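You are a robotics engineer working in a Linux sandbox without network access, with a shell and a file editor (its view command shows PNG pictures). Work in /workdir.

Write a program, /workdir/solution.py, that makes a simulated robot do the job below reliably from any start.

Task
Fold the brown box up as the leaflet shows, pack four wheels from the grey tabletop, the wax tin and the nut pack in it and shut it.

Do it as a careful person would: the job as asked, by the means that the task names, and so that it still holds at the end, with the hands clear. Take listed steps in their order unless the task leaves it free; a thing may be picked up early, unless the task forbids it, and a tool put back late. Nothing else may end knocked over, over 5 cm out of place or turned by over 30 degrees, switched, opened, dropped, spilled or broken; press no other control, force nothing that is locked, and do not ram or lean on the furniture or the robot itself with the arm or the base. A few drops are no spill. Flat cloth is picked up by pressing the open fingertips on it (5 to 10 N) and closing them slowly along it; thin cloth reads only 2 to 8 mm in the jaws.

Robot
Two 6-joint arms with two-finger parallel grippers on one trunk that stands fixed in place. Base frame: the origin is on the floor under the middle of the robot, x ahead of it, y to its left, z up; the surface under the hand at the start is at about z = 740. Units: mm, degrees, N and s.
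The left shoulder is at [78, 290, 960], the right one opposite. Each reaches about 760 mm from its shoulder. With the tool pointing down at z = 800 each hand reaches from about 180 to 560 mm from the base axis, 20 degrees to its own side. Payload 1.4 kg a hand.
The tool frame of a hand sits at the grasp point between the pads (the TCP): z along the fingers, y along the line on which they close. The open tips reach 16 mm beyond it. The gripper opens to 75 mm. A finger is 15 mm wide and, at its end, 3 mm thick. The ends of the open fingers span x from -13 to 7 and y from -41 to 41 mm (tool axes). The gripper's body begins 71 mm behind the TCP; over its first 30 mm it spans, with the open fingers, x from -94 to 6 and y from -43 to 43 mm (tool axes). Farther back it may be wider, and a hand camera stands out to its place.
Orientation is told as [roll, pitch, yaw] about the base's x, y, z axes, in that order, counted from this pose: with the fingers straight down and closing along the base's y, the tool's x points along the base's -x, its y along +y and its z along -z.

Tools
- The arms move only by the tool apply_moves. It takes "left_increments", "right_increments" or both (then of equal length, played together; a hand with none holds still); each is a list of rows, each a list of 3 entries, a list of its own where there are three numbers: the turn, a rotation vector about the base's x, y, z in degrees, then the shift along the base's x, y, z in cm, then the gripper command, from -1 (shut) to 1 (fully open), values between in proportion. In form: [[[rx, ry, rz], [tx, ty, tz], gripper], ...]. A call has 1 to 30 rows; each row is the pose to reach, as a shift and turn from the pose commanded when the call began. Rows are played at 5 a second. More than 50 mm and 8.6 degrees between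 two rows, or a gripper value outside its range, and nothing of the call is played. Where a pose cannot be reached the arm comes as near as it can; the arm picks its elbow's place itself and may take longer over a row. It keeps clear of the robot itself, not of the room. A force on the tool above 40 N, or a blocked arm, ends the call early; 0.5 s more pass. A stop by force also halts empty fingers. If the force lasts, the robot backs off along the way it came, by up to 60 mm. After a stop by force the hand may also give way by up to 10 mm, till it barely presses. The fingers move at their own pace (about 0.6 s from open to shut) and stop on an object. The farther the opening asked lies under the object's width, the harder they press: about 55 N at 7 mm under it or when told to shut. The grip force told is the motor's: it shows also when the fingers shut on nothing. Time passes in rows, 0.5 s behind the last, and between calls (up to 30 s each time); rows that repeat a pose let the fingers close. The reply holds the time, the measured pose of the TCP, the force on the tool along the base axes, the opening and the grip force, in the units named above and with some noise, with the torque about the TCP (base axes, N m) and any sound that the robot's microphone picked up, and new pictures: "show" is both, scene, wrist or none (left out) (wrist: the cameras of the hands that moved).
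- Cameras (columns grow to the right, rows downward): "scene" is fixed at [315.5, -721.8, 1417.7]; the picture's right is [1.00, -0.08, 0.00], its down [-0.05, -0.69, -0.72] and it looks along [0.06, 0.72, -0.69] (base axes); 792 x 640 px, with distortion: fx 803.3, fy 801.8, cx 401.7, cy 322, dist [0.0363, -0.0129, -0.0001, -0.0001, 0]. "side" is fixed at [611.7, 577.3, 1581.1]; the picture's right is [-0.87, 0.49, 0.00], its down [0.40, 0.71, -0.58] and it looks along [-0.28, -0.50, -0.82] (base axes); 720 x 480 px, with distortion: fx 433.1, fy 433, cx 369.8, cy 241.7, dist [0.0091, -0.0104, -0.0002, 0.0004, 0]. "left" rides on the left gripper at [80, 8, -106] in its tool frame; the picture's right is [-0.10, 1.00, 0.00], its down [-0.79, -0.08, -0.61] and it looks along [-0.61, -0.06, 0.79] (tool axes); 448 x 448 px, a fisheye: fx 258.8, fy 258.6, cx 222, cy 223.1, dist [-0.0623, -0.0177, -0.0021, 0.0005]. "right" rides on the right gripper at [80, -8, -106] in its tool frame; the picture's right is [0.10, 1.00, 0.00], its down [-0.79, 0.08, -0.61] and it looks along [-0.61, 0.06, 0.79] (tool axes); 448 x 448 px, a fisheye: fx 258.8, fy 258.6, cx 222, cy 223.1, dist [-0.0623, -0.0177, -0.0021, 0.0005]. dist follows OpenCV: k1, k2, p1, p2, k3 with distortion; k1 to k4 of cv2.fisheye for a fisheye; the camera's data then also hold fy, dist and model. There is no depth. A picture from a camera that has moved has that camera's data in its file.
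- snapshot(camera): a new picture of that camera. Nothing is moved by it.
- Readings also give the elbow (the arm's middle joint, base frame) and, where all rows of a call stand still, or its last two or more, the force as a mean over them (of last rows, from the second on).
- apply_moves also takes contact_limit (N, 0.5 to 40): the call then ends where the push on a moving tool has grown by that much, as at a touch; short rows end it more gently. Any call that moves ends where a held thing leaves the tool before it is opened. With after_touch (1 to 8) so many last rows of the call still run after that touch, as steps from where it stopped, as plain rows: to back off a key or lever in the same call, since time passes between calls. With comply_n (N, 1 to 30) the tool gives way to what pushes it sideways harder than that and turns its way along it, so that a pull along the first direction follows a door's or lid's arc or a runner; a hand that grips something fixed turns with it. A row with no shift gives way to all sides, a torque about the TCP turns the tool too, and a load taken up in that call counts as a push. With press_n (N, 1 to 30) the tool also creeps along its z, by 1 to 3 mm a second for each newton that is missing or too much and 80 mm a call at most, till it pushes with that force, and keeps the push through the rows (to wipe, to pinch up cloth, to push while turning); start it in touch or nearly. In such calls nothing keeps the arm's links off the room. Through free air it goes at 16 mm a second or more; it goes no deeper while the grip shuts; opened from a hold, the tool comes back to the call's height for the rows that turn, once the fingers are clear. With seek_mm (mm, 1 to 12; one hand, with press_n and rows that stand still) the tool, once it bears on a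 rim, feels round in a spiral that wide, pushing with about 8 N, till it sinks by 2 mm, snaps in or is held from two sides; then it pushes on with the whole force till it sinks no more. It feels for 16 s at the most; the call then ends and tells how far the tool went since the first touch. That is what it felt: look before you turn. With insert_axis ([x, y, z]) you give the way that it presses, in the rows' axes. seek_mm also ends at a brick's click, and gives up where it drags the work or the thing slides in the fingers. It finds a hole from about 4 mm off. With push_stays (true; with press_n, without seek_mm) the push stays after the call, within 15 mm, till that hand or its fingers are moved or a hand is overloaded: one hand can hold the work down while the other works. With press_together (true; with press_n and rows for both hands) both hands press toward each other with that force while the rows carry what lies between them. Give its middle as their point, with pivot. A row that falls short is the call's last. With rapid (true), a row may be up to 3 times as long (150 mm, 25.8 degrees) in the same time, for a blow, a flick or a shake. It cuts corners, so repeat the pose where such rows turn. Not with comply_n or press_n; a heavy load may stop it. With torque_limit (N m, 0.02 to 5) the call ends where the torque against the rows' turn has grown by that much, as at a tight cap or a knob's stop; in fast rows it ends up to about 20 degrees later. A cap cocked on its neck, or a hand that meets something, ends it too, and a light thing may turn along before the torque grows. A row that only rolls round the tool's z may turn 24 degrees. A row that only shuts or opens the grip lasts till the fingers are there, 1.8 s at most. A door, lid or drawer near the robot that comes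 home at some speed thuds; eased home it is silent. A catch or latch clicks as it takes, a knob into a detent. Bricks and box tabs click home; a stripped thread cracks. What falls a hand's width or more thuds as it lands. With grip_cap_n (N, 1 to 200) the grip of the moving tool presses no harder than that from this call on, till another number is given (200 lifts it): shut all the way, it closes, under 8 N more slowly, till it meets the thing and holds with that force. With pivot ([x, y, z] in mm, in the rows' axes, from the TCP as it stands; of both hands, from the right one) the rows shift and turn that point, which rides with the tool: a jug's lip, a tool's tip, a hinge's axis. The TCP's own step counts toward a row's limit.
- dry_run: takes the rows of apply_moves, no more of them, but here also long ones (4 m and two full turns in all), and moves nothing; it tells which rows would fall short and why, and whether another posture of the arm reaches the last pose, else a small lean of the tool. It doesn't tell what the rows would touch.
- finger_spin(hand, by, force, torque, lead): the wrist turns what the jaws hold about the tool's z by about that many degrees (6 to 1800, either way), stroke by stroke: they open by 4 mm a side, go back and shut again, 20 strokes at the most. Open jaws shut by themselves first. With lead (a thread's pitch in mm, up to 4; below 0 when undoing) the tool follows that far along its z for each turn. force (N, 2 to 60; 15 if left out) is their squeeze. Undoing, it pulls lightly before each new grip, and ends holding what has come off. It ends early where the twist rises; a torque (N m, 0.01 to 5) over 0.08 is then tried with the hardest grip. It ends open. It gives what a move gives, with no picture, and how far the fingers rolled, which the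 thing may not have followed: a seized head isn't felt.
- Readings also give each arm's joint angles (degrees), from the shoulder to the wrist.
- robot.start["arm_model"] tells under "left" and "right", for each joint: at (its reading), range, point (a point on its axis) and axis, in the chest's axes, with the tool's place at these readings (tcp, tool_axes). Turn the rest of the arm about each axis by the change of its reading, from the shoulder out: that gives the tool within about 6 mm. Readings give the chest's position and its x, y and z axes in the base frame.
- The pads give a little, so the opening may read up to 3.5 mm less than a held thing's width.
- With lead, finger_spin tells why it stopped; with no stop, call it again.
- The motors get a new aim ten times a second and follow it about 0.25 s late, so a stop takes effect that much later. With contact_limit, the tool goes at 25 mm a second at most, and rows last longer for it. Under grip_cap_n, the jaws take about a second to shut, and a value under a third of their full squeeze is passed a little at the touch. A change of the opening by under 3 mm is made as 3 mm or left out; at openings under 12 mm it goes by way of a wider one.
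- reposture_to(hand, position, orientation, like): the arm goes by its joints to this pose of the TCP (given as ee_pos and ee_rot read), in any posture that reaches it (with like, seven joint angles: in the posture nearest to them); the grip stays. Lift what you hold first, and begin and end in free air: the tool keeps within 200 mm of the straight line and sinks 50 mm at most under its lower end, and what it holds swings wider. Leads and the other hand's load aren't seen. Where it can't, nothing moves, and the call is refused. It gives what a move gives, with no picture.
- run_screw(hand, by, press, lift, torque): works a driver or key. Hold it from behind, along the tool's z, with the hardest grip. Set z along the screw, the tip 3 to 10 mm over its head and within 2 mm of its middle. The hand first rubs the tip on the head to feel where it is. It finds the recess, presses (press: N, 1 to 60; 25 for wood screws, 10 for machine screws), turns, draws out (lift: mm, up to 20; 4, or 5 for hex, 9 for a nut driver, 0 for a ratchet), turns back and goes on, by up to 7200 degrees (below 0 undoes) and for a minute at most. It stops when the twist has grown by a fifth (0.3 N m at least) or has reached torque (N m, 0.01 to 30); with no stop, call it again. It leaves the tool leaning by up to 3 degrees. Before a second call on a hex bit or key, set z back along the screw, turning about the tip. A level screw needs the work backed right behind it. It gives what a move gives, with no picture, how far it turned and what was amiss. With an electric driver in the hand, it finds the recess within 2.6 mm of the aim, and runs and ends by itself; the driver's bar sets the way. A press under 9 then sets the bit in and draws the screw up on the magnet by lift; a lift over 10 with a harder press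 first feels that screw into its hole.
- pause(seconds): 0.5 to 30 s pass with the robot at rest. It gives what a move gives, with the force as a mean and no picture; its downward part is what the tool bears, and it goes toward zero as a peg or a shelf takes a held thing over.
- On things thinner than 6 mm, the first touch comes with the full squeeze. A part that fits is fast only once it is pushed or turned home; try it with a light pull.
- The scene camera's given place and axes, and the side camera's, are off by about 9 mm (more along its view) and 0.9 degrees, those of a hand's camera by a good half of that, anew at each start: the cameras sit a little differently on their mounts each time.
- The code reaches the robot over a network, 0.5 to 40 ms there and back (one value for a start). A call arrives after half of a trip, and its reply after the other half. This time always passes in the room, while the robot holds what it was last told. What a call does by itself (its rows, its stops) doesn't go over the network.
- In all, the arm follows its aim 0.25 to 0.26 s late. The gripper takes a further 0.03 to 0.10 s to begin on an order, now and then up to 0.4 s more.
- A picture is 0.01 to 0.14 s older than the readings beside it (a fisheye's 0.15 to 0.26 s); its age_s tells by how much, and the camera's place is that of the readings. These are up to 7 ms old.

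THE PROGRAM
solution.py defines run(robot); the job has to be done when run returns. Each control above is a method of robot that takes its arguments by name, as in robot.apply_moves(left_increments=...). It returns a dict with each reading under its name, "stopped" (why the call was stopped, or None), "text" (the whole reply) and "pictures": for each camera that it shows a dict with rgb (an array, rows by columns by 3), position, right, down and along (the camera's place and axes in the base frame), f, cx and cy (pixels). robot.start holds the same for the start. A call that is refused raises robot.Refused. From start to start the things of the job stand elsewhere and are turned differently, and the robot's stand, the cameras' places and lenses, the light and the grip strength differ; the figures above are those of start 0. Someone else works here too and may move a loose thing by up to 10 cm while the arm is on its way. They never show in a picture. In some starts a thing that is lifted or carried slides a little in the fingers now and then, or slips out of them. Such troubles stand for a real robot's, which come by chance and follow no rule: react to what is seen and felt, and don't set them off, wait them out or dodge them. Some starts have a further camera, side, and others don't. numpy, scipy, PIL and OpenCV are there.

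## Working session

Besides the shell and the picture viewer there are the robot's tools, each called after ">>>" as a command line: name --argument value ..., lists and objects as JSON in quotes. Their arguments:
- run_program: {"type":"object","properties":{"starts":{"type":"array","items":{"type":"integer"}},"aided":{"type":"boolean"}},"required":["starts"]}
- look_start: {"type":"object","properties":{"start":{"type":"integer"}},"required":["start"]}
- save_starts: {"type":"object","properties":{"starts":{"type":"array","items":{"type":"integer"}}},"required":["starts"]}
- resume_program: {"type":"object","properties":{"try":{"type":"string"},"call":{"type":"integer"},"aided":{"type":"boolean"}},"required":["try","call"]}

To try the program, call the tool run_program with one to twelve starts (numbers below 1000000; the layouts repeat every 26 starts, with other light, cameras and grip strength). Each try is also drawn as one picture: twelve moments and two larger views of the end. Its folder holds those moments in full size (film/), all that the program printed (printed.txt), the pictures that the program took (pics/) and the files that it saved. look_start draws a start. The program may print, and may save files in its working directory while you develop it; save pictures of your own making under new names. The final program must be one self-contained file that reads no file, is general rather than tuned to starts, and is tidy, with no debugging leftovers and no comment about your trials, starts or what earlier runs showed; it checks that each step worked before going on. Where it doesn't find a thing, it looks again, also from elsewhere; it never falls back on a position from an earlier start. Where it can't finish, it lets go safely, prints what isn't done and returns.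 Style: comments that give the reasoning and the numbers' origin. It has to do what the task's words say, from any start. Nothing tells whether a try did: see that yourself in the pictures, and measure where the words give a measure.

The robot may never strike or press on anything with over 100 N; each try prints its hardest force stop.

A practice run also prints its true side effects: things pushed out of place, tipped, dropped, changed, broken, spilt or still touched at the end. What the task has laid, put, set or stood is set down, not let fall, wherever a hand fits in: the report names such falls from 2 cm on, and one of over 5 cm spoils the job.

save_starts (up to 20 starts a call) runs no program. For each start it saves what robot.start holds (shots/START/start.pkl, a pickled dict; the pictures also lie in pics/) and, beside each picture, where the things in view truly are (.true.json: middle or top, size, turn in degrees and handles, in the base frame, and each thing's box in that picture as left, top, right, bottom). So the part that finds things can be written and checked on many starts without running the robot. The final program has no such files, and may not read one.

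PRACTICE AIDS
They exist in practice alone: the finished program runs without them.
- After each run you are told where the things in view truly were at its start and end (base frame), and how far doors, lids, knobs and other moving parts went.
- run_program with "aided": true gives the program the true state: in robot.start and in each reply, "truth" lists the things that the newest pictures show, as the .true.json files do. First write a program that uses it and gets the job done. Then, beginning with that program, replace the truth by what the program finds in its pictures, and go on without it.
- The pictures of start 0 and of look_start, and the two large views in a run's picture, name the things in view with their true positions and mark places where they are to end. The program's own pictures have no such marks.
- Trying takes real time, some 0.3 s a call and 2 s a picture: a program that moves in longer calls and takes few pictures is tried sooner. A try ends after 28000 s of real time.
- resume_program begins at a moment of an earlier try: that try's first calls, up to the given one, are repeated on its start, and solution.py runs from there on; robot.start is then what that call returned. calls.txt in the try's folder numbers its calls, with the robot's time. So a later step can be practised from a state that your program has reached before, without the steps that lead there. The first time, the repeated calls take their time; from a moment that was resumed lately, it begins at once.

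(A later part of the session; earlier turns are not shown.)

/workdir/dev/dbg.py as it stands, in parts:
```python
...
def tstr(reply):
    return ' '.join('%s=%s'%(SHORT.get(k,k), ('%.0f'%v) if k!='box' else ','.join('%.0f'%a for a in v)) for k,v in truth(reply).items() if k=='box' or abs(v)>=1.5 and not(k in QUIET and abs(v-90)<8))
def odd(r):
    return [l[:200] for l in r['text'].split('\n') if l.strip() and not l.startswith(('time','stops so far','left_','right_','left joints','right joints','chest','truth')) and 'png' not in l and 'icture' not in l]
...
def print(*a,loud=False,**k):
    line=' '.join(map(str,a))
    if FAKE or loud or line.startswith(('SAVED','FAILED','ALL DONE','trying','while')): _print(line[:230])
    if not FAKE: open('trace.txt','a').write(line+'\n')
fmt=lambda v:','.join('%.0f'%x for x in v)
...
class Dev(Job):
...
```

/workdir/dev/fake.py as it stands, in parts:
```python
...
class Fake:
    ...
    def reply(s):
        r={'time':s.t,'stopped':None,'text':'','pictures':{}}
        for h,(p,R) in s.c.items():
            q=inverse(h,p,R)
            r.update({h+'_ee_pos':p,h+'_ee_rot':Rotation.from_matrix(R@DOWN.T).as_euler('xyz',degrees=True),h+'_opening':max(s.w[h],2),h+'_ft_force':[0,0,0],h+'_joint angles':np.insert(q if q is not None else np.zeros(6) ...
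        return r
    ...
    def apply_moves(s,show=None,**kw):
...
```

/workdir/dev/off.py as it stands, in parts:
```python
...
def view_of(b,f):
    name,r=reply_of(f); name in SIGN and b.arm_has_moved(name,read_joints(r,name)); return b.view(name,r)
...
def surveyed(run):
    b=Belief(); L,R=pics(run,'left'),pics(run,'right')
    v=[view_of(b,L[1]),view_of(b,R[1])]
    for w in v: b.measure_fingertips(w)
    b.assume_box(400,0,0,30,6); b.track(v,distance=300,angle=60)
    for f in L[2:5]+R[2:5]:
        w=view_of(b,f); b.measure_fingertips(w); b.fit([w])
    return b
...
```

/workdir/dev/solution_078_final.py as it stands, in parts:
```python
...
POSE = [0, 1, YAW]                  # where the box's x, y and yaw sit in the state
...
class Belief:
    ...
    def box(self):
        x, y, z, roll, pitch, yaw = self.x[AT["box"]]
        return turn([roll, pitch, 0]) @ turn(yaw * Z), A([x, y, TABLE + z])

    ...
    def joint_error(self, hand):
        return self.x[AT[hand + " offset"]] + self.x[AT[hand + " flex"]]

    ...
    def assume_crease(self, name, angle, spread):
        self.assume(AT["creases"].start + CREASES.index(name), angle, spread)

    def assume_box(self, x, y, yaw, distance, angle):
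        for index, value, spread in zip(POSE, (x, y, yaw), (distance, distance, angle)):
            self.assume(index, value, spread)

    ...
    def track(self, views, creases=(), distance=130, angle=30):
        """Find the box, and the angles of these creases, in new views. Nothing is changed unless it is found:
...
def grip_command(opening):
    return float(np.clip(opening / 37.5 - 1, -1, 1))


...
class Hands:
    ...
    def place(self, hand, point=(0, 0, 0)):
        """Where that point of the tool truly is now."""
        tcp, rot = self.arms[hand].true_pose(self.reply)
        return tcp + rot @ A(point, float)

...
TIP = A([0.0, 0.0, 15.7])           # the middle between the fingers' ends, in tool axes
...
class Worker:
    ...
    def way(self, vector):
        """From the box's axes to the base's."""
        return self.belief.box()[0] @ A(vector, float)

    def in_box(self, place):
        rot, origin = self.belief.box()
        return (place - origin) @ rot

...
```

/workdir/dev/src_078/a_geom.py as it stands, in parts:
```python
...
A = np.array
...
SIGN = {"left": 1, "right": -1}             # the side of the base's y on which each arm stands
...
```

```bash
cd /workdir; python3 - <<'E'
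L=[l.split() for l in open('runs/079_start5031/calls.txt') if l[0].isdigit()]
print([(L[i][0],L[i][3][:4],round(float(L[i][1])-float(L[i-1][1]),1)) for i in range(200,264)])
print([(L[i][0],L[i][3][:4],round(float(L[i][1])-float(L[i-1][1]),1)) for i in range(408,437)])
print([(L[i][0],L[i][3][:4],round(float(L[i][1])-float(L[i-1][1]),1)) for i in range(577,607)])
E
cat dev/t_shut.py | head -50; cat dev/fw.py | head -30; sed -n 1,75p src/a_geom.py | grep -n -i -E "WALL|CARD|HALF|ear|inner|top" 
```

```text
[('201', 'snap', 0.1), ('202', 'snap', 0.0), ('203', 'appl', 1.4), ('204', 'appl', 1.6), ('205', 'appl', 1.3), ('206', 'appl', 0.7), ('207', 'appl', 0.8), ('208', 'appl', 0.7), ('209', 'appl', 0.8), ('210', 'appl', 0.7), ('211', 'appl', 0.9), ('212', 'appl', 0.8), ('213', 'appl', 0.7), ('214', 'appl', 1.0), ('215', 'appl', 0.7), ('216', 'appl', 0.8), ('217', 'appl', 0.7), ('218', 'appl', 1.3), ('219', 'appl', 0.7), ('220', 'appl', 1.3), ('221', 'appl', 0.7), ('222', 'appl', 1.1), ('223', 'appl', 0.8), ('224', 'appl', 1.2), ('225', 'appl', 1.7), ('226', 'appl', 1.8), ('227', 'appl', 1.6), ('228', 'appl', 1.8), ('229', 'appl', 1.4), ('230', 'appl', 1.7), ('231', 'appl', 1.8), ('232', 'appl', 1.1), ('233', 'appl', 0.8), ('234', 'appl', 2.7), ('235', 'appl', 1.3), ('236', 'appl', 3.8), ('237', 'repo', 0.7), ('238', 'snap', 0.1), ('239', 'snap', 0.0), ('240', 'appl', 3.5), ('241', 'appl', 2.9), ('242', 'appl', 2.2), ('243', 'appl', 5.4), ('244', 'appl', 1.3), ('245', 'appl', 1.8), ('246', 'appl', 1.1), ('247', 'appl', 2.2), ('248', 'appl', 1.1), ('249', 'appl', 2.2), ('250', 'appl', 1.1), ('251', 'appl', 1.9), ('252', 'appl', 1.2), ('253', 'appl', 2.3), ('254', 'appl', 1.4), ('255', 'appl', 1.7), ('256', 'appl', 1.7), ('257', 'appl', 1.4), ('258', 'appl', 1.1), ('259', 'appl',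 6.0), ('260', 'repo', 0.7), ('261', 'appl', 2.4), ('262', 'appl', 5.0), ('263', 'snap', 0.0), ('264', 'snap', 0.0)]
[('409', 'appl', 3.8), ('410', 'repo', 0.7), ('411', 'snap', 0.0), ('412', 'snap', 0.1), ('413', 'appl', 3.4), ('414', 'appl', 3.0), ('415', 'appl', 2.1), ('416', 'appl', 5.3), ('417', 'appl', 1.4), ('418', 'appl', 1.7), ('419', 'appl', 1.2), ('420', 'appl', 1.7), ('421', 'appl', 1.1), ('422', 'appl', 2.0), ('423', 'appl', 1.1), ('424', 'appl', 2.2), ('425', 'appl', 1.1), ('426', 'appl', 2.0), ('427', 'appl', 1.3), ('428', 'appl', 1.9), ('429', 'appl', 1.8), ('430', 'appl', 1.3), ('431', 'appl', 1.2), ('432', 'appl', 5.9), ('433', 'repo', 0.8), ('434', 'appl', 2.3), ('435', 'appl', 5.0), ('436', 'snap', 0.0), ('437', 'snap', 0.1)]
[('578', 'appl', 3.8), ('579', 'repo', 0.7), ('580', 'snap', 0.1), ('581', 'snap', 0.1), ('582', 'appl', 3.4), ('583', 'appl', 2.9), ('584', 'appl', 2.2), ('585', 'appl', 5.4), ('586', 'appl', 1.3), ('587', 'appl', 1.8), ('588', 'appl', 1.1), ('589', 'appl', 2.0), ('590', 'appl', 1.1), ('591', 'appl', 2.1), ('592', 'appl', 1.2), ('593', 'appl', 1.9), ('594', 'appl', 1.2), ('595', 'appl', 1.9), ('596', 'appl', 1.3), ('597', 'appl', 1.8), ('598', 'appl', 1.2), ('599', 'appl', 1.6), ('600', 'appl', 1.3), ('601', 'appl', 1.2), ('602', 'appl', 5.9), ('603', 'repo', 0.8), ('604', 'appl', 1.1), ('605', 'appl', 5.0), ('606', 'repo', 0.8), ('607', 'snap', 0.0)]
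def run(robot):
    r=robot.apply_moves(right_increments=[[[0,0,0],[0,-1,2*i],-1] for i in range(1,8)])
    for h in SIGN: r=robot.reposture_to(hand=h,position=HOME[h].tolist(),orientation=[0,0,0])
    r=robot.apply_moves(right_increments=[[[0,0,0],[0,0,0],1]]*5,left_increments=[[[0,0,0],[0,0,0],1]]*5,show='both')
    robot.start=r
    d=Dev(robot); d.fixed_cameras=['scene','side']; b=d.b
    for h in SIGN: d.h.arms[h].command=(HOME[h].copy(),DOWN.copy())
    t=truth(r); print(tstr(r),loud=True)
    b.assume_box(t["box"][0],t["box"][1],t["box"][3],1,0.5)
    for n in CREASES: b.assume_crease(n,{'wall top':84,'inner wall':95,"back wall":60,"lid":46,'lid flap':71}.get(n,90),3)
    for h,s in SIGN.items():
        for height in (220,170,140):
            v=d.look_at(h,b.box()[1]+[0,s*(height-170),0],height); b.measure_fingertips(v); sh=b.fit([v])
        d.go_home(h); print(h,sh,b.joint_error(h),b.x[POSE],loud=True)
    d.observe(SIGN,LID_CREASES)
    TRACE['shut_lid']=2
    for o in OVER:
        print('overhang',o)
        try: d.shut_lid(o)
        except Unfinished as e: d.recover(e)
        d.observe(SIGN,LID_CREASES)
        print('overhang',o,'shut',d.is_shut(),loud=True)
        if d.is_shut(): break
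# fw.py RUN.. : compact spiral record: per frame  T/I/F feL/feR sL/sR dx,dz Fx,Fz
import sys,re
for run in sys.argv[1:]:
    txt=open(f'runs/{run}/trace.txt').read(); txt=txt[txt.index('fold and lock'):].split('right back ear in')[0]; print('##',run); out=[]; prev=None
    for l in txt.split('\n'):
        m=re.match(r'\s+(\d+) (roll_front|raise_spru|\w*curl\w*):(\d+) l (\S+) d (\S+) F (\S+) w(\d+)(.*)',l)
        if l.startswith('trying'): out.append((None,'\n  RETRY '+l[20:60]+'\n')); continue
        if 'click' in l: out.append((None,'CLICK'))
        if not m or m[2]=='raise_spru' and '-s' not in sys.argv: continue
        v=dict(re.findall(r'(\w+)=(-?\d+)\b',m[8])); d=m[5].split(','); F=m[6].split(',')
        key=m[4]+m[7] if int(m[7])<30 else m[4]
        s='[%s+%s e%s/%s s%s d%s,%s f%s]'%(v.get('T','?'),v.get('I','?'),v.get('feL','?'),v.get('feR','?'),v.get('sL','?'),d[0],d[2],F[2])
        if out and out[-1][0]==key: out[-1]=(key,s)
        else: out.append((key,s))
    print(' '.join(o[1] for o in out))
4:of its creases and the errors of the arms and cameras, and every move is planned on it. Card springs back, so each
5:flap is folded well beyond its final angle. After each step the hands go clear and the cameras check the result;
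24:TABLE = 740.0                               # height of the tabletop, from the robot's description
72:JOINT_LAG = A([0.17, 0.70, 0.42, 0.28, 0.35, 0.33])         # degrees by which friction stops a joint short
```

```bash
cd /workdir; sed -n 76,215p src/a_geom.py | grep -n -i -E "WALL|CARD|HALF|ear|inner|top" | head -30
cat > dev/t_mk5031.py <<'E'
exec(open('dev/off.py').read())
run='runs/079_start5031'
b=surveyed(run)
for n,a,s in (('left side',88,2),('right side',88,2),('left front ear',90,1),('right front ear',90,1),('front wall',90,1),('wall top',72,3),('inner wall',108,3),('right back ear',0,5),('left back ear',0,3)): b.assume_crease(n,a,s)
b.assume_box(432,-80,-51,15,4)
v=[view_of(b,run+'/pics/'+f+'.png') for f in ('276_scene','277_side','278_right')]
print(b.track(v),b.x[POSE],b.joint_error('left'),b.joint_error('right'))
v=[view_of(b,run+'/pics/'+f+'.png') for f in ('304_left','306_right')]
pickle.dump(b.__dict__,open('dev/b5031.pkl','wb'))
E
python3 dev/t_mk5031.py
cat > dev/t_lock_src.py <<'E'
def run(robot):
    d=Dev(robot); d.fixed_cameras=['scene','side']; b=d.b; b.__dict__.update(pickle.loads(base64.b64decode(BEL)))
    def show(tag,r):
        d.h.reply=r
        print(tag,tstr(r),*['%s %s F %s w%.1f'%(h[0],np.round(d.in_box(d.h.place(h,TIP-3*X*(h=='right'))),1),fmt(A(r[h+'_ft_force'])@b.box()[0]),r[h+'_opening']) for h in SIGN],*odd(r),loud=True)
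    def step(tag,right=(0,0,0),left=(0,0,0),opening=14,n=4,pics='scene',**k):
        rows=lambda v,g:[[[0,0,0],(d.way(v)*min(1,(i+1)/n)/10).tolist(),g] for i in range(n+3)]
        show(tag,d.r.apply_moves(right_increments=rows(right,-1),left_increments=rows(left,grip_command(opening)),show=pics,**k))
    step('as it is',pics='both')
    print([ (t['name'][10:],t.get('now'),t['centre']) for t in d.h.reply['truth'] if 'wall' in t['name'] or 'ear' in t['name']])
    exec(STEPS)
E
cat > dev/mk_lock.sh <<'E'
#!/bin/bash
python3 - "$1" <<'P'
import base64,sys
open('dev/t_lock.py','w').write('import base64\nBEL=%r\nSTEPS=%r\n'%(base64.b64encode(open('dev/b5031.pkl','rb').read()),open(sys.argv[1]).read())+open('dev/t_lock_src.py').read())
P
./mk.sh dev/t_lock.py
E
chmod +x dev/mk_lock.sh
cat > dev/steps1.txt <<'E'
step('open 17',opening=17,pics='both')
step('open 21',opening=21,pics='both')
step('shut',opening=0,pics='both',grip_cap_n=200)
step('open 14',opening=14)
E
dev/mk_lock.sh dev/steps1.txt
```

```text
39:    """How far the nearest joint is from an end of its range."""
54:# The outlines were measured on pictures of the flat blank. Creases lie at half the card's thickness.
56:CARD = 3.0
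57:HALF_X, HALF_Y, WALL = 81.5, 111.5, 50.0    # floor creases, and the height of a wall above its crease
64:        self.parent, self.pivot, self.axis = parent, A([*pivot, CARD / 2]), A(axis, float)
75:    def mirrored(half):
76:        return half + [(x, -y) for x, y in half[::-1]]
80:        "front wall": Panel("floor", (-81.5, 0), Y, mirrored([(-131.5, 111.5), (-81.5, 111.5)])),
81:        "wall top": Panel("front wall", (-131.5, 0), Y, mirrored([(-138, 108.7), (-131.5, 109)])),
82:        "inner wall": Panel("wall top", (-138, 0), Y, mirrored([(-185.8, 105), (-138, 108.7)])),
83:        "back wall": Panel("floor", (81.5, 0), -Y, mirrored([(81.5, 111.5), (131.3, 111.5)])),
84:        "lid": Panel("back wall", (131.3, 0), -Y, mirrored([(131.3, 108.3), (285, 108.3)])),
88:        wall = side + " side"
90:            (wall, "floor", (0, 111.5), s * X, [(-78.5, 111.5), (-78.5, 161), (78.5, 161), (78.5, 111.5)]),
91:            (side + " front ear", wall, (-78.5, 0), Y, [(-78.5, 114.3), (-139, 114.3), (-139, 149), (-119, 159), (-78.5, 159)]),
92:            (side + " back ear", wall, (78.5, 0), -Y, [(78.5, 114.3), (134.2, 114.3), (134.2, 149), (114.2, 159), (78.5, 159)]),
127:    """Rows of panel number, x, y and outward normal along all outlines, clear of the corners."""
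138:    """Which samples lie on a cut edge; beyond the others the card goes on across a crease."""
True [439.25039053 -83.11112578 -52.44616401] [-1.00798913 -0.78875269 -0.76281976  2.4293793   5.9994096  -1.0257589 ] [-0.893844   -1.3402291  -0.51351637 -3.64554874 -2.2045234  -3.05686685]
```

>>> resume_program --try "079_start5031" --call 251 --aided true

```text
start 5031: the program ran to its end; ended at 545 s after 5 calls; force stops 0; side effects: tyre box roll is still touched; picture: runs/081_start5031/film.png
truly, at the start (base frame, mm): brown box middle [401.0, -60.0, 741.0], turned -107.0 degrees; wheel middle [578.0, 245.0, 754.0], turned -51.0 degrees; brown box inside top [403.0, -61.0, 743.0], turned -107.0 degrees; wheel middle [479.0, 235.0, 754.0], turned -101.0 degrees; wheel middle [563.0, 141.0, 754.0], turned -56.0 degrees; wheel middle [463.0, 153.0, 754.0], turned -89.0 degrees; wax tin middle [531.0, -391.0, 753.0], turned -110.0 degrees; nut pack middle [640.0, -337.0, 751.0], turned 19.0 degrees; brown box right side middle [361.0, -190.0, 741.0], turned to 0.0 degrees (shut 90.0, open 0.0); brown box right front ear middle [259.0, -158.0, 741.0], turned to -0.0 degrees (shut 90.0, open 0.0); brown box right back ear middle [462.0, -221.0, 741.0], turned to 0.0 degrees (shut 90.0, open 0.0); brown box front wall middle [300.0, -29.0, 741.0], turned to -0.0 degrees (shut 90.0, open 0.0); brown box wall top middle [273.0, -20.0, 741.0], turned to -0.0 degrees (shut 90.0, open 0.0); brown box back wall middle [503.0, -92.0, 741.0], turned to -0.0 degrees (shut 90.0, open 0.0); brown box inner wall middle [247.0, -12.0, 741.0], turned to -0.0 degrees (shut 90.0, open 0.0); brown box right lid wing middle [565.0, -243.0, 741.0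], turned to 0.0 degrees (shut 90.0, open 0.0)
truly, at the end (base frame, mm): brown box middle [423.0, -86.0, 742.0], turned -142.0 degrees; wheel middle [380.0, 230.0, 754.0], turned -83.0 degrees; brown box inside top [424.0, -87.0, 743.0], turned -142.0 degrees; wheel middle [417.0, 306.0, 754.0], turned -79.0 degrees; wheel middle [380.0, 385.0, 754.0], turned -44.0 degrees; wheel middle [479.0, 235.0, 754.0], turned -101.0 degrees; wax tin middle [416.0, -419.0, 753.0], turned -117.0 degrees; nut pack middle [352.0, -497.0, 751.0], turned 58.0 degrees; brown box front wall middle [372.0, -22.0, 766.0], turned to 89.8 degrees (shut 90.0, open 0.0); brown box inner wall middle [377.0, -27.0, 769.0], turned to 108.5 degrees (shut 90.0, open 0.0); brown box wall top middle [374.0, -24.0, 792.0], turned to 69.7 degrees (shut 90.0, open 0.0); brown box right front ear middle [309.0, -75.0, 767.0], turned to 89.6 degrees (shut 90.0, open 0.0); brown box left front ear middle [440.0, 27.0, 767.0], turned to 89.6 degrees (shut 90.0, open 0.0); brown box right side middle [334.0, -155.0, 766.0], turned to 88.3 degrees (shut 90.0, open 0.0); brown box left side middle [511.0, -17.0, 766.0], turned to 88.3 degrees (shut 90.0, open 0.0); brown box back wall middle [488.0, -170.0, 742.0], turned to -0.2 degrees (shut 90.0, open 0.0)
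truly, parts that move: brown box right side turns from 90 (shut) to 0 (open) degrees: 0 at the start, 0 to 141.1 on the way, 88.3 at the end; brown box right front ear turns from 90 (shut) to 0 (open) degrees: -0 at the start, -10.8 to 154.9 on the way, 89.6 at the end; brown box right back ear turns from 90 (shut) to 0 (open) degrees: 0 at the start, -13.1 to 50.2 on the way, -2.7 at the end; brown box front wall turns from 90 (shut) to 0 (open) degrees: -0 at the start, -0 to 91.4 on the way, 89.8 at the end; brown box wall top turns from 90 (shut) to 0 (open) degrees: -0 at the start, -0 to 84.7 on the way, 69.7 at the end; brown box back wall turns from 90 (shut) to 0 (open) degrees: -0 at the start, -0.9 to 4.3 on the way, -0.2 at the end; brown box inner wall turns from 90 (shut) to 0 (open) degrees: -0 at the start, -0 to 111.8 on the way, 108.5 at the end; brown box right lid wing turns from 90 (shut) to 0 (open) degrees: 0 at the start, 0 to 1.3 on the way, 1.3 at the end
as it is box=423,-86,742,-52,0 F=90 I=108 T=70 feR=90 feL=90 sR=88 sL=88 l [-96.4  24.9  18.3] F 1,-0,0 w13.6 r [-74.7 -95.4  53.4] F -2,1,25 w0.0
open 17 box=423,-86,742,-52,0 I=108 F=90 T=70 feR=90 feL=90 sR=88 sL=88 l [-95.2  25.3  17.9] F 0,1,1 w16.6 r [-74.7 -95.4  53.4] F -1,2,25 w0.0
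open 21 box=423,-86,742,-52,0 F=90 I=108 T=70 feR=90 feL=90 sR=88 sL=88 l [-96.6  25.2  18.1] F -3,-0,-0 w20.6 r [-74.7 -95.4  53.4] F 0,2,25 w0.0
shut box=423,-86,742,-52,0 F=90 I=110 T=70 feR=90 feL=90 sR=88 sL=88 l [-97.   24.9  18.4] F -2,0,0 w8.4 r [-74.3 -95.5  53.4] F -0,1,25 w0.0
open 14 box=423,-86,742,-52,0 F=90 I=108 T=70 feR=90 feL=90 sR=88 sL=88 l [-95.8  25.1  17. ] F 2,1,-0 w14.4 r [-74.6 -95.5  53.4] F -1,2,26 w0.0
```

```bash
cd /workdir; ls; ls dev | head -100; cat src/f_fold.py
```

```text
__pycache__
dev
mk.sh
mkfinal.sh
pics
runs
shots
solution.py
src
start0
avg.py
b5031.pkl
blank.npy
cam.py
col.py
dbg.py
dbg_063.py
e1.py
e10.py
e2.py
e3.py
e4.py
e5.py
e6.py
e60.py
e7.py
e8.py
e9.py
ed.py
fake.py
fake_log.py
far.py
fing.py
fit1.py
fit2.py
fit_012_start2.pkl
fit_012_start24.pkl
fw.py
fw.sh
keep.py
kin.py
l3.png
l_new.pkl
l_old.pkl
lag.py
lay.png
lay.py
lib0.py
lst.py
mk_lock.sh
model.py
mont.py
near.py
new.txt
o1.txt
o2.txt
obs.py
off.py
ov.py
placed.py
r2.py
r3.py
r4.py
r5.py
r6.py
reach.npy
reach.py
reach_fit.py
reg.py
scan_053_start22.pkl
scan_053_start7.pkl
set058.py
set076.py
set077.py
sheet0.png
sheet1.png
sheet2.png
side0.png
sol_053.py
solution_078_final.py
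sp.py
src_051
src_053
src_055b
src_059
src_063
src_064
src_073
src_078
steps1.txt
sub.py
t1.py
t10.py
t11.py
t12.py
t13.py
t14.py
t15.py
t16.py
t17.py
t2.py
t3.py
t4.py
t5.py
t6.py
t7.py
t8.py
t9.py
t_lock.py
t_lock_src.py


# ---------------------------------------------------------------- folding
# A crease keeps a little under 0.6 of the angle at which it was held, and resists with about 2 N mm for each mm of
# its length. The angles and pushes below follow from that, and from the blank's and the fingers' sizes.

# Places for the box (x, y, yaw). By the arm model, each step's poses lie within the joints' ranges there, and keep
# the hands clear of each other, the robot's base and the leaflet.
WORK_PLACE = (385, -55, 0)          # a hand at each side
FRONT_PLACE = (430, -70, -50)       # the front wall faces the left hand
BACK_EARS_PLACE = (345, -85, 0)
REGRIP_PLACE = (350, 15, -50)       # the left wrist's range allows both of its holds on the front wall
LID_PLACE = (365, 0, -80)           # from here on the lid points at the right hand
WING_PLACES = {"right": (490, -27, -112), "left": (450, -15, -127)}
FLAP_PLACE = (385, -15, -75)
PACKING_PLACE = (370, -20, -40)     # the lid points away from both hands' ways into the box
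SHUTTING_PLACE = (425, -25, -116)

HOLD = 16.0                         # N on the floor panel; twice what it takes to fold a wall
WRIST_TILT = {"left": 28, "right": 14}      # toward the robot: lets the wrist lean far over the box
DOUBLE_WALL = 10.0                  # thickness of the rolled front wall, with the ears in it
WALL_MIDDLE, WALL_OUTSIDE, WALL_TOP = -HALF_X + CARD, -HALF_X - CARD / 2, WALL + CARD       # its x and z in the box frame


def easy_axes(hand, place, outward):
    """Fingers down and the wrist leant outward, and also toward the shoulder where the arm would else be stretched."""
    inward = unit((SHOULDER[hand] - place)[:2])
    for lean in range(0, 50, 5):
        rot = tool_axes(0, lean * inward + [0, SIGN[hand] * outward])
        joints = inverse(hand, place - rot @ TIP, rot)
        if joints is not None and joints[2] > 45:
            break
    return rot


class Folder(Worker):
    """Folds the box. Places are given in the flat blank's coordinates, and follow the panel that they are on."""

    def press(self, hand, x, y, force=HOLD):
        """Hold the box down with the lower edge of the shut fingers' ends."""
        spot = self.at((x, y, CARD), DOWN, 0, push=-force * Z)
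        rot = easy_axes(hand, spot.place, 22)
        self.touch(hand, spot.but(rot=rot, point=TIP_EDGE if rot[2, 0] < 0 else TIP - 13 * X))

    def braced(self, hand, *aims, hold=-HOLD * Z, **options):
        """Move one hand while the other, which holds the box, leans against its push."""
        holder = self.hands.aim(OTHER[hand])
        paths = {hand: list(aims)}
        if hold is not None:
            paths[OTHER[hand]] = [holder.but(push=hold - aim.push * [1, 1, 0]) for aim in aims]
        self.both(paths, **options)

    def follow(self, hand, aims, most=14, ways=(1, 1, 1), **options):
        """Go through the aims against springy card, adding to their push what each miss shows to be lacking, along
        those of the base's axes that are given. It adds 2 N at a time, so that card that yields is not overrun."""
        extra = np.zeros(3)
        for aim in aims:
            for _ in range(4):
                push = aim.push + extra
                push *= min(1, most / (np.linalg.norm(push) + 1e-9))
                self.braced(hand, aim.but(push=push), yielding=True, **options)
                miss = self.miss(hand) * ways
                extra = push - aim.push + np.clip(0.7 * self.hands.arms[hand].force_for(miss) * ways, -2, 2)
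                if np.linalg.norm(miss) < 6:
                    break

    def check_hold(self, hand, what, thickness=CARD):
        """The pads give, so the opening reads up to 3.5 mm less than the card's thickness; on nothing it reads 0."""
        if not max(0.3 * thickness, thickness - 5) < self.opening(hand) < thickness + 3:
            raise Unfinished(f"the {hand} hand does not hold the {what}")

    def relax(self, hand, push=0 * Z):
        """Take the place where the hand has come to rest as its aim, so that it no longer strains the box."""
        aim = self.hands.aim(hand)
        self.go(hand, aim.but(place=self.hands.place(hand, aim.point), push=push))

    def pinch(self, hand, what, thickness=CARD, relax=True, force=200):
        """Shut the jaws on card. Under a cap on their force they take twice as long."""
        self.go(hand, self.hands.aim(hand).but(opening=0), rest=3 if force > 55 else 6, grip_cap_n=force, yielding=True)
        self.check_hold(hand, what, thickness)
        if relax:
            self.relax(hand)

    def roll(self, hand, crease, end, push=-3 * Z, **options):
        """Swing the pinched card about its crease. The slight push keeps the crease on the table."""
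        (axes, shift), start = self.belief.frames()[crease], self.angle(crease)
        axis, pivot = axes @ PANELS[crease].axis, axes @ PANELS[crease].pivot + shift
        aim = self.hands.aim(hand).but(push=push)
        self.go(hand, *[aim.turned(axis * (angle - start), pivot) for angle in steps(start, end)], **options)
        self.check_hold(hand, crease)
        self.belief.assume_crease(crease, end, 3)

    # ----- moving the box

    def is_near(self, pose, within=(18, 18, 5)):
        return (np.abs(self.belief.x[POSE] - pose) < within).all()

    def lifting_place(self):
        """Where the right hand reaches the flat blank's back ear and also, clear of the robot's base, the middle of its
        side. Sliding doesn't turn the blank, and each degree of yaw swings those points 2.3 mm outward."""
        yaw = self.belief.x[YAW]
        return A([368 - 2.26 * yaw, -45, yaw])

    def carry_box(self, hand, pose, push=0 * Z):
        """Slide the box to that x, y and yaw with the hand that holds it."""
        change = pose - self.belief.x[POSE]
        aim, middle = self.hands.aim(hand).but(push=push), self.belief.box()[1]
        path = [aim.turned(change[2] * share * Z, middle).but(share * change * [1, 1, 0]) for share in steps(0, 1, 0.13)]
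        self.go(hand, *path, rest=1)
        self.belief.x[POSE] += change

    def drag_blank(self):
        """The open fingertips hold better on the card than the card on the table (friction 0.7), so they can slide it.
        The hand and its lean are chosen so that the elbow stays well bent: a stretched arm can't keep up a push."""
        middle, goal = self.at((55, 0, CARD), DOWN, 75).place, self.lifting_place()     # about the centre of its weight
        way = goal - self.belief.x[POSE]
        hand = min(SIGN, key=lambda hand: max(np.linalg.norm(end - SHOULDER[hand]) for end in (middle, middle + way)))
        spots = [Aim(middle, leaning(heading(hand, middle), lean), 75, TIP_EDGE, -9 * Z) for lean in (15, 25, 35)]
        self.touch(hand, min(spots, key=lambda spot: self.tightness(hand, spot) + self.tightness(hand, spot.but(way))))
        self.carry_box(hand, goal, 9 * (0.7 * unit(way) - Z))
        self.relax(hand, -9 * Z)
        self.withdraw(hand)

    def tip_box(self, hand, angle, x):
        """Pitch the box about a line across it, by the pinched wall. Returns the aims that lower it again."""
        aim = self.hands.aim(hand).but(push=0 * Z)
        aims = [aim.turned(self.way(Y) * a, self.at((x, 0, 0), DOWN, 0).place) for a in np.linspace(0, angle, 4)]
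        self.go(hand, *aims, rest=1)
        return aims[::-1]

    def hold_front(self, flipped, y, height=16, lean=0, force=30):
        """The double front wall is a rigid handle for the whole box, though a hard squeeze works its tabs loose.
        The wrist's range lets the left hand hold it at yaws of 60 to -55 degrees, and flipped at -20 to -200."""
        grip = self.at((WALL_MIDDLE, y, height), tool_axes(90 if flipped else -90, (0, lean)), 40)
        self.travel("left", grip.but(70 * Z), grip.but(40 * Z), height=125)
        self.go("left", grip)
        self.pinch("left", "front wall", DOUBLE_WALL, force=force)

    def leave_front(self):
        self.withdraw("left", 70, 35)

    def take_box_to(self, pose):
        """Bring the box there and go on holding it, with the full squeeze that the work on the lid needs."""
        if self.belief.x[YAW] > -30:
            self.hold_front(False, 25)
            self.carry_box("left", REGRIP_PLACE)
            self.leave_front()
            self.observe(["left"])
        self.hold_front(True, -68, force=200)
        self.carry_box("left", pose)
        self.observe(["right"])

    def bear_down(self):
        """The hand on the front wall presses as if on the floor panel behind it."""
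        aim, spot = self.hands.aim("left"), self.at((-35, -25, 16), DOWN, 0).place
        self.go("left", aim.but(place=spot, point=(spot - aim.tcp) @ aim.rot, push=-HOLD * Z))

    def move_box(self, pose):
        """With the fingers' ends above what lies in the box; lightly, since up there a squeeze bends the wall's top."""
        self.hold_front(True, -30, 33, force=20)
        self.carry_box("left", pose)
        self.withdraw("left", 60, 35)

    # ----- the sides

    def side_pinch(self, side, angle, opening, x=0, depth=25, tilt=None):
        """The fingers astride a side wall, their ends so far down from its upper edge."""
        s = SIGN[side]
        rot = turn(-s * 90 * X) @ turn(-(WRIST_TILT[side] if tilt is None else tilt) * Y) @ DOWN
        return self.at((x, s * (HALF_Y + WALL - depth), CARD / 2), rot, opening, panel=side + " side", angle=angle)

    def take_side(self, side, **where):
        """The jaws open 16 mm to each side of the card, and the lower finger keeps 6 mm off the table."""
        self.travel(side, self.side_pinch(side, None, 36, depth=-25, **where))
        astride = self.side_pinch(side, None, 36, **where)
        self.go(side, astride.but(max(0, TABLE + 6 - astride.lowest) * Z), speed=40)
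        self.pinch(side, side + " side")

    def hold_right_side(self):
        """Pinch the right side, and slide the box to the work place by it."""
        self.take_side("right")
        if not self.is_near(WORK_PLACE):
            self.roll("right", "right side", 85, 0 * Z)
            self.carry_box("right", WORK_PLACE)
            self.observe(["left"])

    def return_to_work_place(self):
        if not self.is_near(WORK_PLACE, (40, 40, 12)):
            self.hold_right_side()
            self.withdraw("right", opening=30)
            self.observe(SIGN)

    def set_side(self, side):
        """At 140 degrees the wall's ears touch the floor panel. Held there for 8 s, it keeps 82."""
        self.roll(side, side + " side", 140, rest=40)
        self.roll(side, side + " side", 85, 0 * Z)
        self.withdraw(side, opening=30)
        self.belief.assume_crease(side + " side", 82, 3)

    def lift_back_ear(self):
        """No finger gets under flat card. But a finger's corner, pushed on the cut edge of the small back ear, lifts it
        by friction: 5.5 N is enough for that and too little to jump the edge. Lifted to 48 degrees, the ear keeps 20."""
        rot = turn(14.6 * Z) @ turn(12 * X) @ turn(-5 * Y) @ DOWN        # one corner of one finger leads
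        edge, out = A([124.2, -154, 0]), A([0.447, -0.894, 0])          # the middle and the normal of the ear's bevel

        def on_ear(gap, push, angle=0, rise=0):
            aim = self.at(edge + gap * out, DOWN, 40, TIP_EDGE - 20 * Y, push, "right back ear", angle)
            return aim.but(rise * Z, rot=self.way(rot))

        self.travel("right", on_ear(10, 0 * Z, rise=40), on_ear(6, 0 * Z, rise=8))
        self.go("right", on_ear(3, -Z), speed=25)
        self.go("right", on_ear(-3, -5.5 * out - Z), speed=10)
        lifting = [on_ear(-3, -5.5 * out + Z * min(2, angle / 12), angle, 1.5 + min(4, angle / 6)) for angle in steps(0, 48, 8)]
        self.go("right", *lifting, speed=50, rest=8)
        self.go("right", self.hands.aim("right").but(self.way([6, -25, -5]), push=0 * Z))
        self.belief.assume_crease("right back ear", 20, 8)

    def raise_right_side(self):
        """The lower finger goes under the raised ear. Shutting the jaws on it swings the side up; rolled on to
        90 degrees, the side keeps half of that, which is enough to take it by its middle."""
        def under_ear(y, z, opening=55):
            return self.at((104, y, z), turn(45 * X) @ DOWN, opening, TIP_EDGE - opening / 2 * Y)

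        self.travel("right", under_ear(-178, 30), under_ear(-170, 6), height=40)
        self.go("right", under_ear(-146, 5), speed=30)
        self.go("right", under_ear(-142, 7, 40), self.side_pinch("right", 45, 0, 111, 22, 0), speed=30, yielding=True)
        self.pinch("right", "right back ear")
        self.belief.assume_crease("right side", 45, 6)
        self.withdraw("left")
        self.roll("right", "right side", 90, rest=8)
        self.roll("right", "right side", 50, 0 * Z)
        self.draw_back("right", opening=30)
        self.belief.assume_crease("right side", 45, 6)
        self.belief.assume_crease("right back ear", 5, 8)

    def fold_right_side(self):
        if self.angle("right side") < 25:       # too flat to be taken between the jaws
            self.attempt(self.drag_blank, lambda: self.is_near(self.lifting_place(), (18, 35, 1)))
            self.press("left", 0, 20)
            if self.angle("right back ear") < 15:
                self.lift_back_ear()
            self.raise_right_side()
            self.observe(["right"], ("right side",))
        self.hold_right_side()
        self.set_side("right")

    def raise_left_side(self):
        """The right hand tips the blank's front up, by 34 mm where the left hand's lower finger is to get under the
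        left side. Lowered again, the side comes to lie on that finger."""
        def under_side(y, z):
            return self.at((-45, y, z), DOWN, 75, TIP_EDGE + 37.5 * Y).but(rot=self.side_pinch("left", 45, 0).rot)

        self.hold_right_side()
        lower = self.tip_box("right", 10, 150)
        self.travel("left", under_side(215, 60), under_side(190, 7))
        self.go("left", under_side(140, 6))
        self.go("right", *lower)
< truncated lines 370-414 >
..., 80)), speed=120, yielding=True)
        self.go(side, self.hands.aim(side).but(45 * Z), speed=120)
        self.belief.assume_crease(name, 86, 6)
        self.withdraw(OTHER[side])
        self.go_home(side)

    # ----- the front wall
    # Its three creases keep too little to be folded one by one. So the left hand, once under the flat wall,
    # stays on it till it is rolled over the ears. "Bend" is the sum of the wall top's and the inner wall's angles.

    def bend(self):
        return self.angle("wall top") + self.angle("inner wall")

    def is_rolled(self):
        """Let go, the wall stays rolled only with its tabs caught; else it springs back to a bend of 105 at the most."""
        return self.bend() > 150

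    def assume_front_wall_rolled(self):
        for name, angle in (("front wall", 90), ("wall top", 80), ("inner wall", 100), ("right side", 88), ("left side", 88)):
            self.belief.assume_crease(name, angle, 2)

    def on_front_flap(self, wall, top, inner, lean, opening, force, reach):
        """The left hand's farther fingertip on the outside of the inner wall, with the three creases at these angles."""
        axes, shift = panel_frames(dict(zip(FRONT_CREASES, (wall, top, inner))))["inner wall"]
        corner = np.interp(wall + top + inner, [160, 200], [3, 0])      # first the finger's back touches, later its pad
        return self.at(axes @ A([-reach, 25, 0]) + shift, tool_axes(-90, (-lean, 0)), opening,
                       (0, opening / 2 + corner, TIP[2]), force * axes[:, 2])

    def curling(self, bend, wall=90, effort=1):
        """The farther fingertip curls the wall top and the inner wall over by so much in all, while the nearer one
        comes to lie outside the front wall. The lean keeps that one below the wall's top. Once the flap is near level,
        the hand slides inward by the spare opening, so that has to be well under the 13 mm left to the flap's edge."""
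        top, reach = min(max(bend - 15, bend / 2), 98), np.interp(bend, [24, 60], [167, 173])       # the first crease yields first
        lean = min(45, np.interp(bend, [20, 45, 84, 108, 125], [45, 35, 28, 18, 0]) + 90 - wall)
        moment, spare = np.interp(bend, [0, 45, 80, 120], [0, 330, 330, 300]), np.interp(bend, [30, 60, 84, 108], [30, 14, 4, 0])
        tip = self.on_front_flap(wall, top, bend - top, lean, 0, 0, reach)
        span = (tip.place - self.at((-HALF_X, 0, CARD / 2), DOWN, 0).place) @ self.way([sin(wall), 0, cos(wall)]) + CARD / 2
        aim = self.on_front_flap(wall, top, bend - top, lean, span / sin(wall + lean) + spare, effort * moment / (reach - 135), reach)
        keep = np.interp(wall, [50, 90], [0, 3.5])          # N that keep the front wall from springing back
        return aim.but(push=aim.push + self.way(X) * max(0, keep - aim.push @ self.way(X)))

    def hold_for_front_wall(self):
        """Held a little beyond upright, the right side's edge is a stop for the front wall."""
        if not self.is_near(FRONT_PLACE, (40, 40, 12)):
            self.return_to_work_place()
        self.take_side("right", x=15, tilt=-20)
        self.roll("right", "right side", 93, 0 * Z)
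        self.carry_box("right", FRONT_PLACE)
        self.observe(["left"])

    def raise_front_wall(self):
        """The right hand tips the box, so that the left fingers get under the flat wall and can push it up."""
        held = self.hands.aim("right")
        self.tip_box("right", 9, 150)
        low = self.at((-155, 25, 14), tool_axes(-90, (-45, 0)), 0)
        self.travel("left", low.but(self.way([-50, 0, 60])), low.but(self.way([-45, 0, 3])))
        self.go("left", low)
        under = self.on_front_flap(14, 7, 6, 45, 0, 2.5, 152)
        self.both({"right": [held.but(push=-5 * Z - under.push * [1, 1, 0])], "left": [under]}, speed=40)
        self.braced("left", under)
        self.braced("left", *[self.on_front_flap(angle, 8, 7, 45, max(0, angle - 45), 3.5, 158) for angle in steps(14, 88)])
        for name, angle in (("front wall", 89), ("wall top", 6), ("inner wall", 5), ("left front ear", 90), ("right front ear", 90)):
            self.belief.assume_crease(name, angle, 3)
        self.belief.box_may_have_moved(6, 2)
        self.belief.fit(self.hands.look([*self.fixed_cameras, "left"]))

    def raise_sprung_wall(self, bend):
        """A wall that has sprung half way back is taken between the jaws as it stands. Until it is level, its flap
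        gives by some 15 degrees under the push, and the fingertip has to go with it. Returns the bend at the end."""
        wall, given = self.angle("front wall"), max(bend, min(bend + 15, 85))
        first = self.curling(bend - 10, wall).but(push=0 * Z)
        first = first.but(opening=min(75, first.opening + 12))
        self.travel("left", first.but(-50 * first.rot[:, 2]), height=125)
        self.go("left", first)
        self.follow("left", [self.curling(np.interp(angle, [wall, 90], [bend, given]), angle, 0) for angle in steps(wall, 90)], most=8)
        return given

    def roll_front_wall(self, start):
        """Curl the wall over from that bend on, slide the jaws down astride it, and squeeze it together."""
        def astride(opening, height, down, lean=0):
            return self.at((WALL_OUTSIDE, 25, height), tool_axes(-90, (0, lean)), opening, (0, -opening / 2, TIP[2]), (2, 0, -down))

        self.belief.assume_crease("right side", 93, 2)
        self.roll("right", "right side", 89, -5 * Z)        # the inner wall has to pass between the sides
        self.follow("left", [self.curling(bend) for bend in range(24, 61, 12) if bend > start])
        # From here on a harder push inward would only bend the ears into the inner wall's way.
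        self.follow("left", [self.curling(bend) for bend in range(72, 121, 12) if bend > start - 12], ways=Z)
        if self.opening("left") > WALL:                     # the flap stands edge on between the jaws
            raise Unfinished("the left fingers have slid off the front wall's flap")
        self.follow("left", [astride(36, 24, 10), astride(31, 19, 8)], most=18, ways=Z)
        # The sloping wall bears the hand up till it is nearly upright. The lean makes room for the right hand.
        for opening, down, lean in ((24, 6, 0), (17, 4, 0), (12, 3, 0), (12, 3, 24), (0, 2, 24)):
            self.braced("left", astride(max(opening, 9), 20, down, lean).but(opening=opening), yielding=True, rest=2)
        self.check_hold("left", "front wall", DOUBLE_WALL)
        self.assume_front_wall_rolled()
        self.relax("left", -2 * Z)
        self.withdraw("right", opening=30)

    def lock_front_wall(self):
        """The right hand presses on the wall's top while the left jaws hold the tabs over their slots. They click
        in at about 22 N once the jaws let the inner wall slide; if not, the jaws squeeze them into line again.
        It takes both hands' push, each well under the 40 N stop, to seat them so deep that the wall can be a handle."""
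        self.observe(["right"])
        top = self.at((WALL_MIDDLE, -90, WALL_TOP), tool_axes(0, (0, -10)), 0, TIP - 3 * X, -27 * Z)
        felt = self.in_box(self.hands.place("left", TIP))[0]        # the wall's middle; its inner edge stands highest
        beside = self.at((felt + 2, 45, WALL_TOP), tool_axes(-90, (0, 24)), 0, TIP_EDGE)
        self.go("left", self.hands.aim("left"), grip_cap_n=7, rest=4, yielding=True)
        self.touch("right", top)
        for opening, force in ((14, 27), (0, 29), (14, 31), (0, 27), (14, 33)):
            self.go("right", top.but(push=-force * Z), rest=2, yielding=True)
            self.go("left", self.hands.aim("left").but(opening=opening), grip_cap_n=30, rest=5, yielding=True)
            if self.hands.clicks:
                break
        self.draw_back("left", 55, 30)
        if self.hands.clicks:
            self.go("left", beside.but(14 * Z))
            self.go("left", beside.but(-3 * Z), speed=20)
            self.go("left", beside.but(push=-28 * Z), rest=15, yielding=True)
        self.withdraw("left", 40)
        self.withdraw("right", 30)

    def fold_front_wall(self):
        if self.is_rolled():
            self.hold_front(False, 25, lean=24)
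        else:
            bend, self.hands.clicks = self.bend(), 0
            self.hold_for_front_wall()
            if self.angle("front wall") < 25:
                self.raise_front_wall()
            else:
                bend = self.raise_sprung_wall(bend)
            self.roll_front_wall(bend)
        self.lock_front_wall()

    # ----- the lid

    def flap_pinch(self, opening, wall, flap, tilt=20, push=(0, 0, 0)):
        """The right hand's fingers astride the flap's free edge, 22 mm deep; the push is given in the lid's axes."""
        along, across = A([-cos(tilt), sin(tilt), 0]), A([-sin(tilt), -cos(tilt), 0])
        folds = {"back wall": wall, "lid flap": flap}
        aim = self.at((303, -10, CARD / 2), np.c_[across, np.cross(along, across), along], opening, panel="lid flap", folds=folds)
        return aim.but(push=self.way(turn(-wall * Y) @ A(push, float)))

    def raise_lid(self):
        """Tipping the box lifts the lid's end to where it can be pinched. A pull along the lid keeps its own crease
        straight, so that only the back wall's folds. Under the lid's weight the wall then rests at 35 degrees."""
        tip = 21
        self.take_box_to(LID_PLACE)
        lower = self.tip_box("left", -tip, -HALF_X)
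        edge = self.at((-HALF_X, 0, 0), DOWN, 0).place
        first = self.flap_pinch(75, -3, 12).turned(self.way(Y) * -tip, edge)
        self.travel("right", first.but(-60 * first.rot[:, 2]), first, height=200)
        self.pinch("right", "lid flap")
        holding = [self.flap_pinch(0, wall, 12).turned(self.way(Y) * (wall - tip), edge) for wall in (tip / 3, 2 * tip / 3, tip)]
        self.both({"left": lower[1:], "right": holding})
        self.bear_down()
        raising = [self.flap_pinch(0, wall, 18 - wall / 3, push=(4, 0, 1.8)) for wall in steps(tip, 91)]
        self.go("right", *raising, speed=100, rest=25, yielding=True)
        self.go("right", *[self.flap_pinch(0, wall, 0) for wall in steps(91, 42)], speed=100, yielding=True)
        for name, angle, spread in (("back wall", 35, 5), ("lid", 0, 3), ("lid flap", 0, 5)):
            self.belief.assume_crease(name, angle, spread)
        self.withdraw("right", 50, 40)
        self.leave_front()

    def fold_wing(self, side):
        """The fingers come along the crease from the lid's free end, so that a roll of the wrist folds the wing; to
        suit the wrist they lift the lid to 55 degrees. The wing has to keep a right angle to pass inside its side."""
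        s, name, tilt = SIGN[side], side + " lid wing", 10
        along, across = A([-cos(tilt), -s * sin(tilt), 0]), A([sin(tilt), -s * cos(tilt), 0])

        def astride(angle, opening, folds):
            return self.at((247, s * 132, CARD / 2), np.c_[across, np.cross(along, across), along], opening, TIP_EDGE,
                           panel=name, angle=angle, folds=folds)

        def rolling(first, last):
            return [astride(angle, 0, {"back wall": 55}) for angle in steps(first, last)]

        self.take_box_to(WING_PLACES[side])
        self.bear_down()
        start = max(30 if side == "right" else 8, self.angle(name))       # as flat as the wrist's range allows
        first = astride(start, 70, {}).but(rot=astride(start, 70, {"back wall": 53, "lid": 0}).rot)
        self.travel("right", first.but(-95 * first.rot[:, 2]), first, height=280)
        self.pinch("right", name, relax=False)
        self.go("right", *rolling(start, 160), rest=40, yielding=True)
        self.check_hold("right", name)
        self.go("right", *rolling(160, 90), yielding=True)
        self.belief.assume_crease(name, 90, 4)
        self.withdraw("right", 70, 30)
        self.leave_front()

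    def fold_flap(self):
        """The flap is left at about 70 degrees: its spring against the front wall is what will hold the lid shut."""
        self.take_box_to(FLAP_PLACE)
        self.bear_down()
        wall, start = self.angle("back wall"), max(5, self.angle("lid flap"))
        first = self.flap_pinch(50, wall, start, 40)
        self.travel("right", first.but(-60 * first.rot[:, 2]), first, height=280)
        self.pinch("right", "lid flap", relax=False)
        folding = [self.flap_pinch(0, max(wall - angle / 3, 32), angle, 40) for angle in steps(start, 125)]
        self.go("right", *folding, rest=20, yielding=True)
        self.check_hold("right", "lid flap")
        self.go("right", self.flap_pinch(0, wall, 70, 40), yielding=True)
        self.belief.assume_crease("lid flap", 71, 5)
        self.withdraw("right", 60, 30)
        self.leave_front()

    def assume_lid(self, *angles):
        for name, angle in zip(LID_CREASES, angles):
            self.belief.assume_crease(name, angle, 4)

    def shut_lid(self, overhang):
        """The right fingers push the lid over, 75 mm from its crease. The left fingers hold the box by the front wall's
        top edge; when the flap meets them they stand up, overhang the wall's inside by so much, and guide the flap
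        in like a shoehorn."""
        def shoehorn(lean):
            point = TIP_EDGE - (DOUBLE_WALL + overhang) * X
            return self.at((WALL_OUTSIDE, -45, WALL_TOP), tool_axes(180, (-lean, 0)), 30, point, -20 * Z)

        def on_lid(wall, lid, force, gap=0):
            aim = self.at((PANELS["lid"].pivot[0] + 75, 55, -gap), DOWN, 0, TIP - 3 * X, force * Z, "lid", lid, {"back wall": wall})
            lean = np.interp(wall + lid, [33, 90, 180], [78, 52, 25])       # from under the open lid to on top of the shut one
            return aim.but(rot=self.way(turn(12 * Z) @ tool_axes(90, (lean, 0))))

        self.touch("left", shoehorn(35))
        wall, lid = self.angle("back wall"), self.angle("lid")
        first = on_lid(wall, lid, 0, 15)
        self.travel("right", first.but(-90 * first.rot[:, 2]), first, height=110)
        self.go("right", *[on_lid(wall + share * (90 - wall), lid, 2.7 * share) for share in steps(0, 1, 0.17)])
        # At 63 degrees the flap's edge is just above the front wall, at 80 well down behind it.
        closing = [on_lid(90, angle, min(4.5, 2.5 + angle / 15)) for angle in (15, 30, 40, 48, 56, 63) if angle > lid]
        self.follow("right", closing, most=9, hold=None)
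        self.go("left", *map(shoehorn, (26, 17, 8)), rest=2)
        self.follow("right", [on_lid(90, 74, 5)], most=9, hold=None)
        self.go("right", on_lid(90, 80, 7))
        self.go("left", shoehorn(21), shoehorn(35))
        self.go("left", shoehorn(35).but(self.way([-25, 0, 12]), push=0 * Z))
        self.withdraw("left", 40)
        self.go("right", on_lid(90, 90, 14), rest=25)
        self.assume_lid(88, 92, 88)
        self.withdraw("right", 60)
        self.assume_lid(52, 45, 72)     # till a look shows it shut, the hands keep clear of a lid that has sprung open
```

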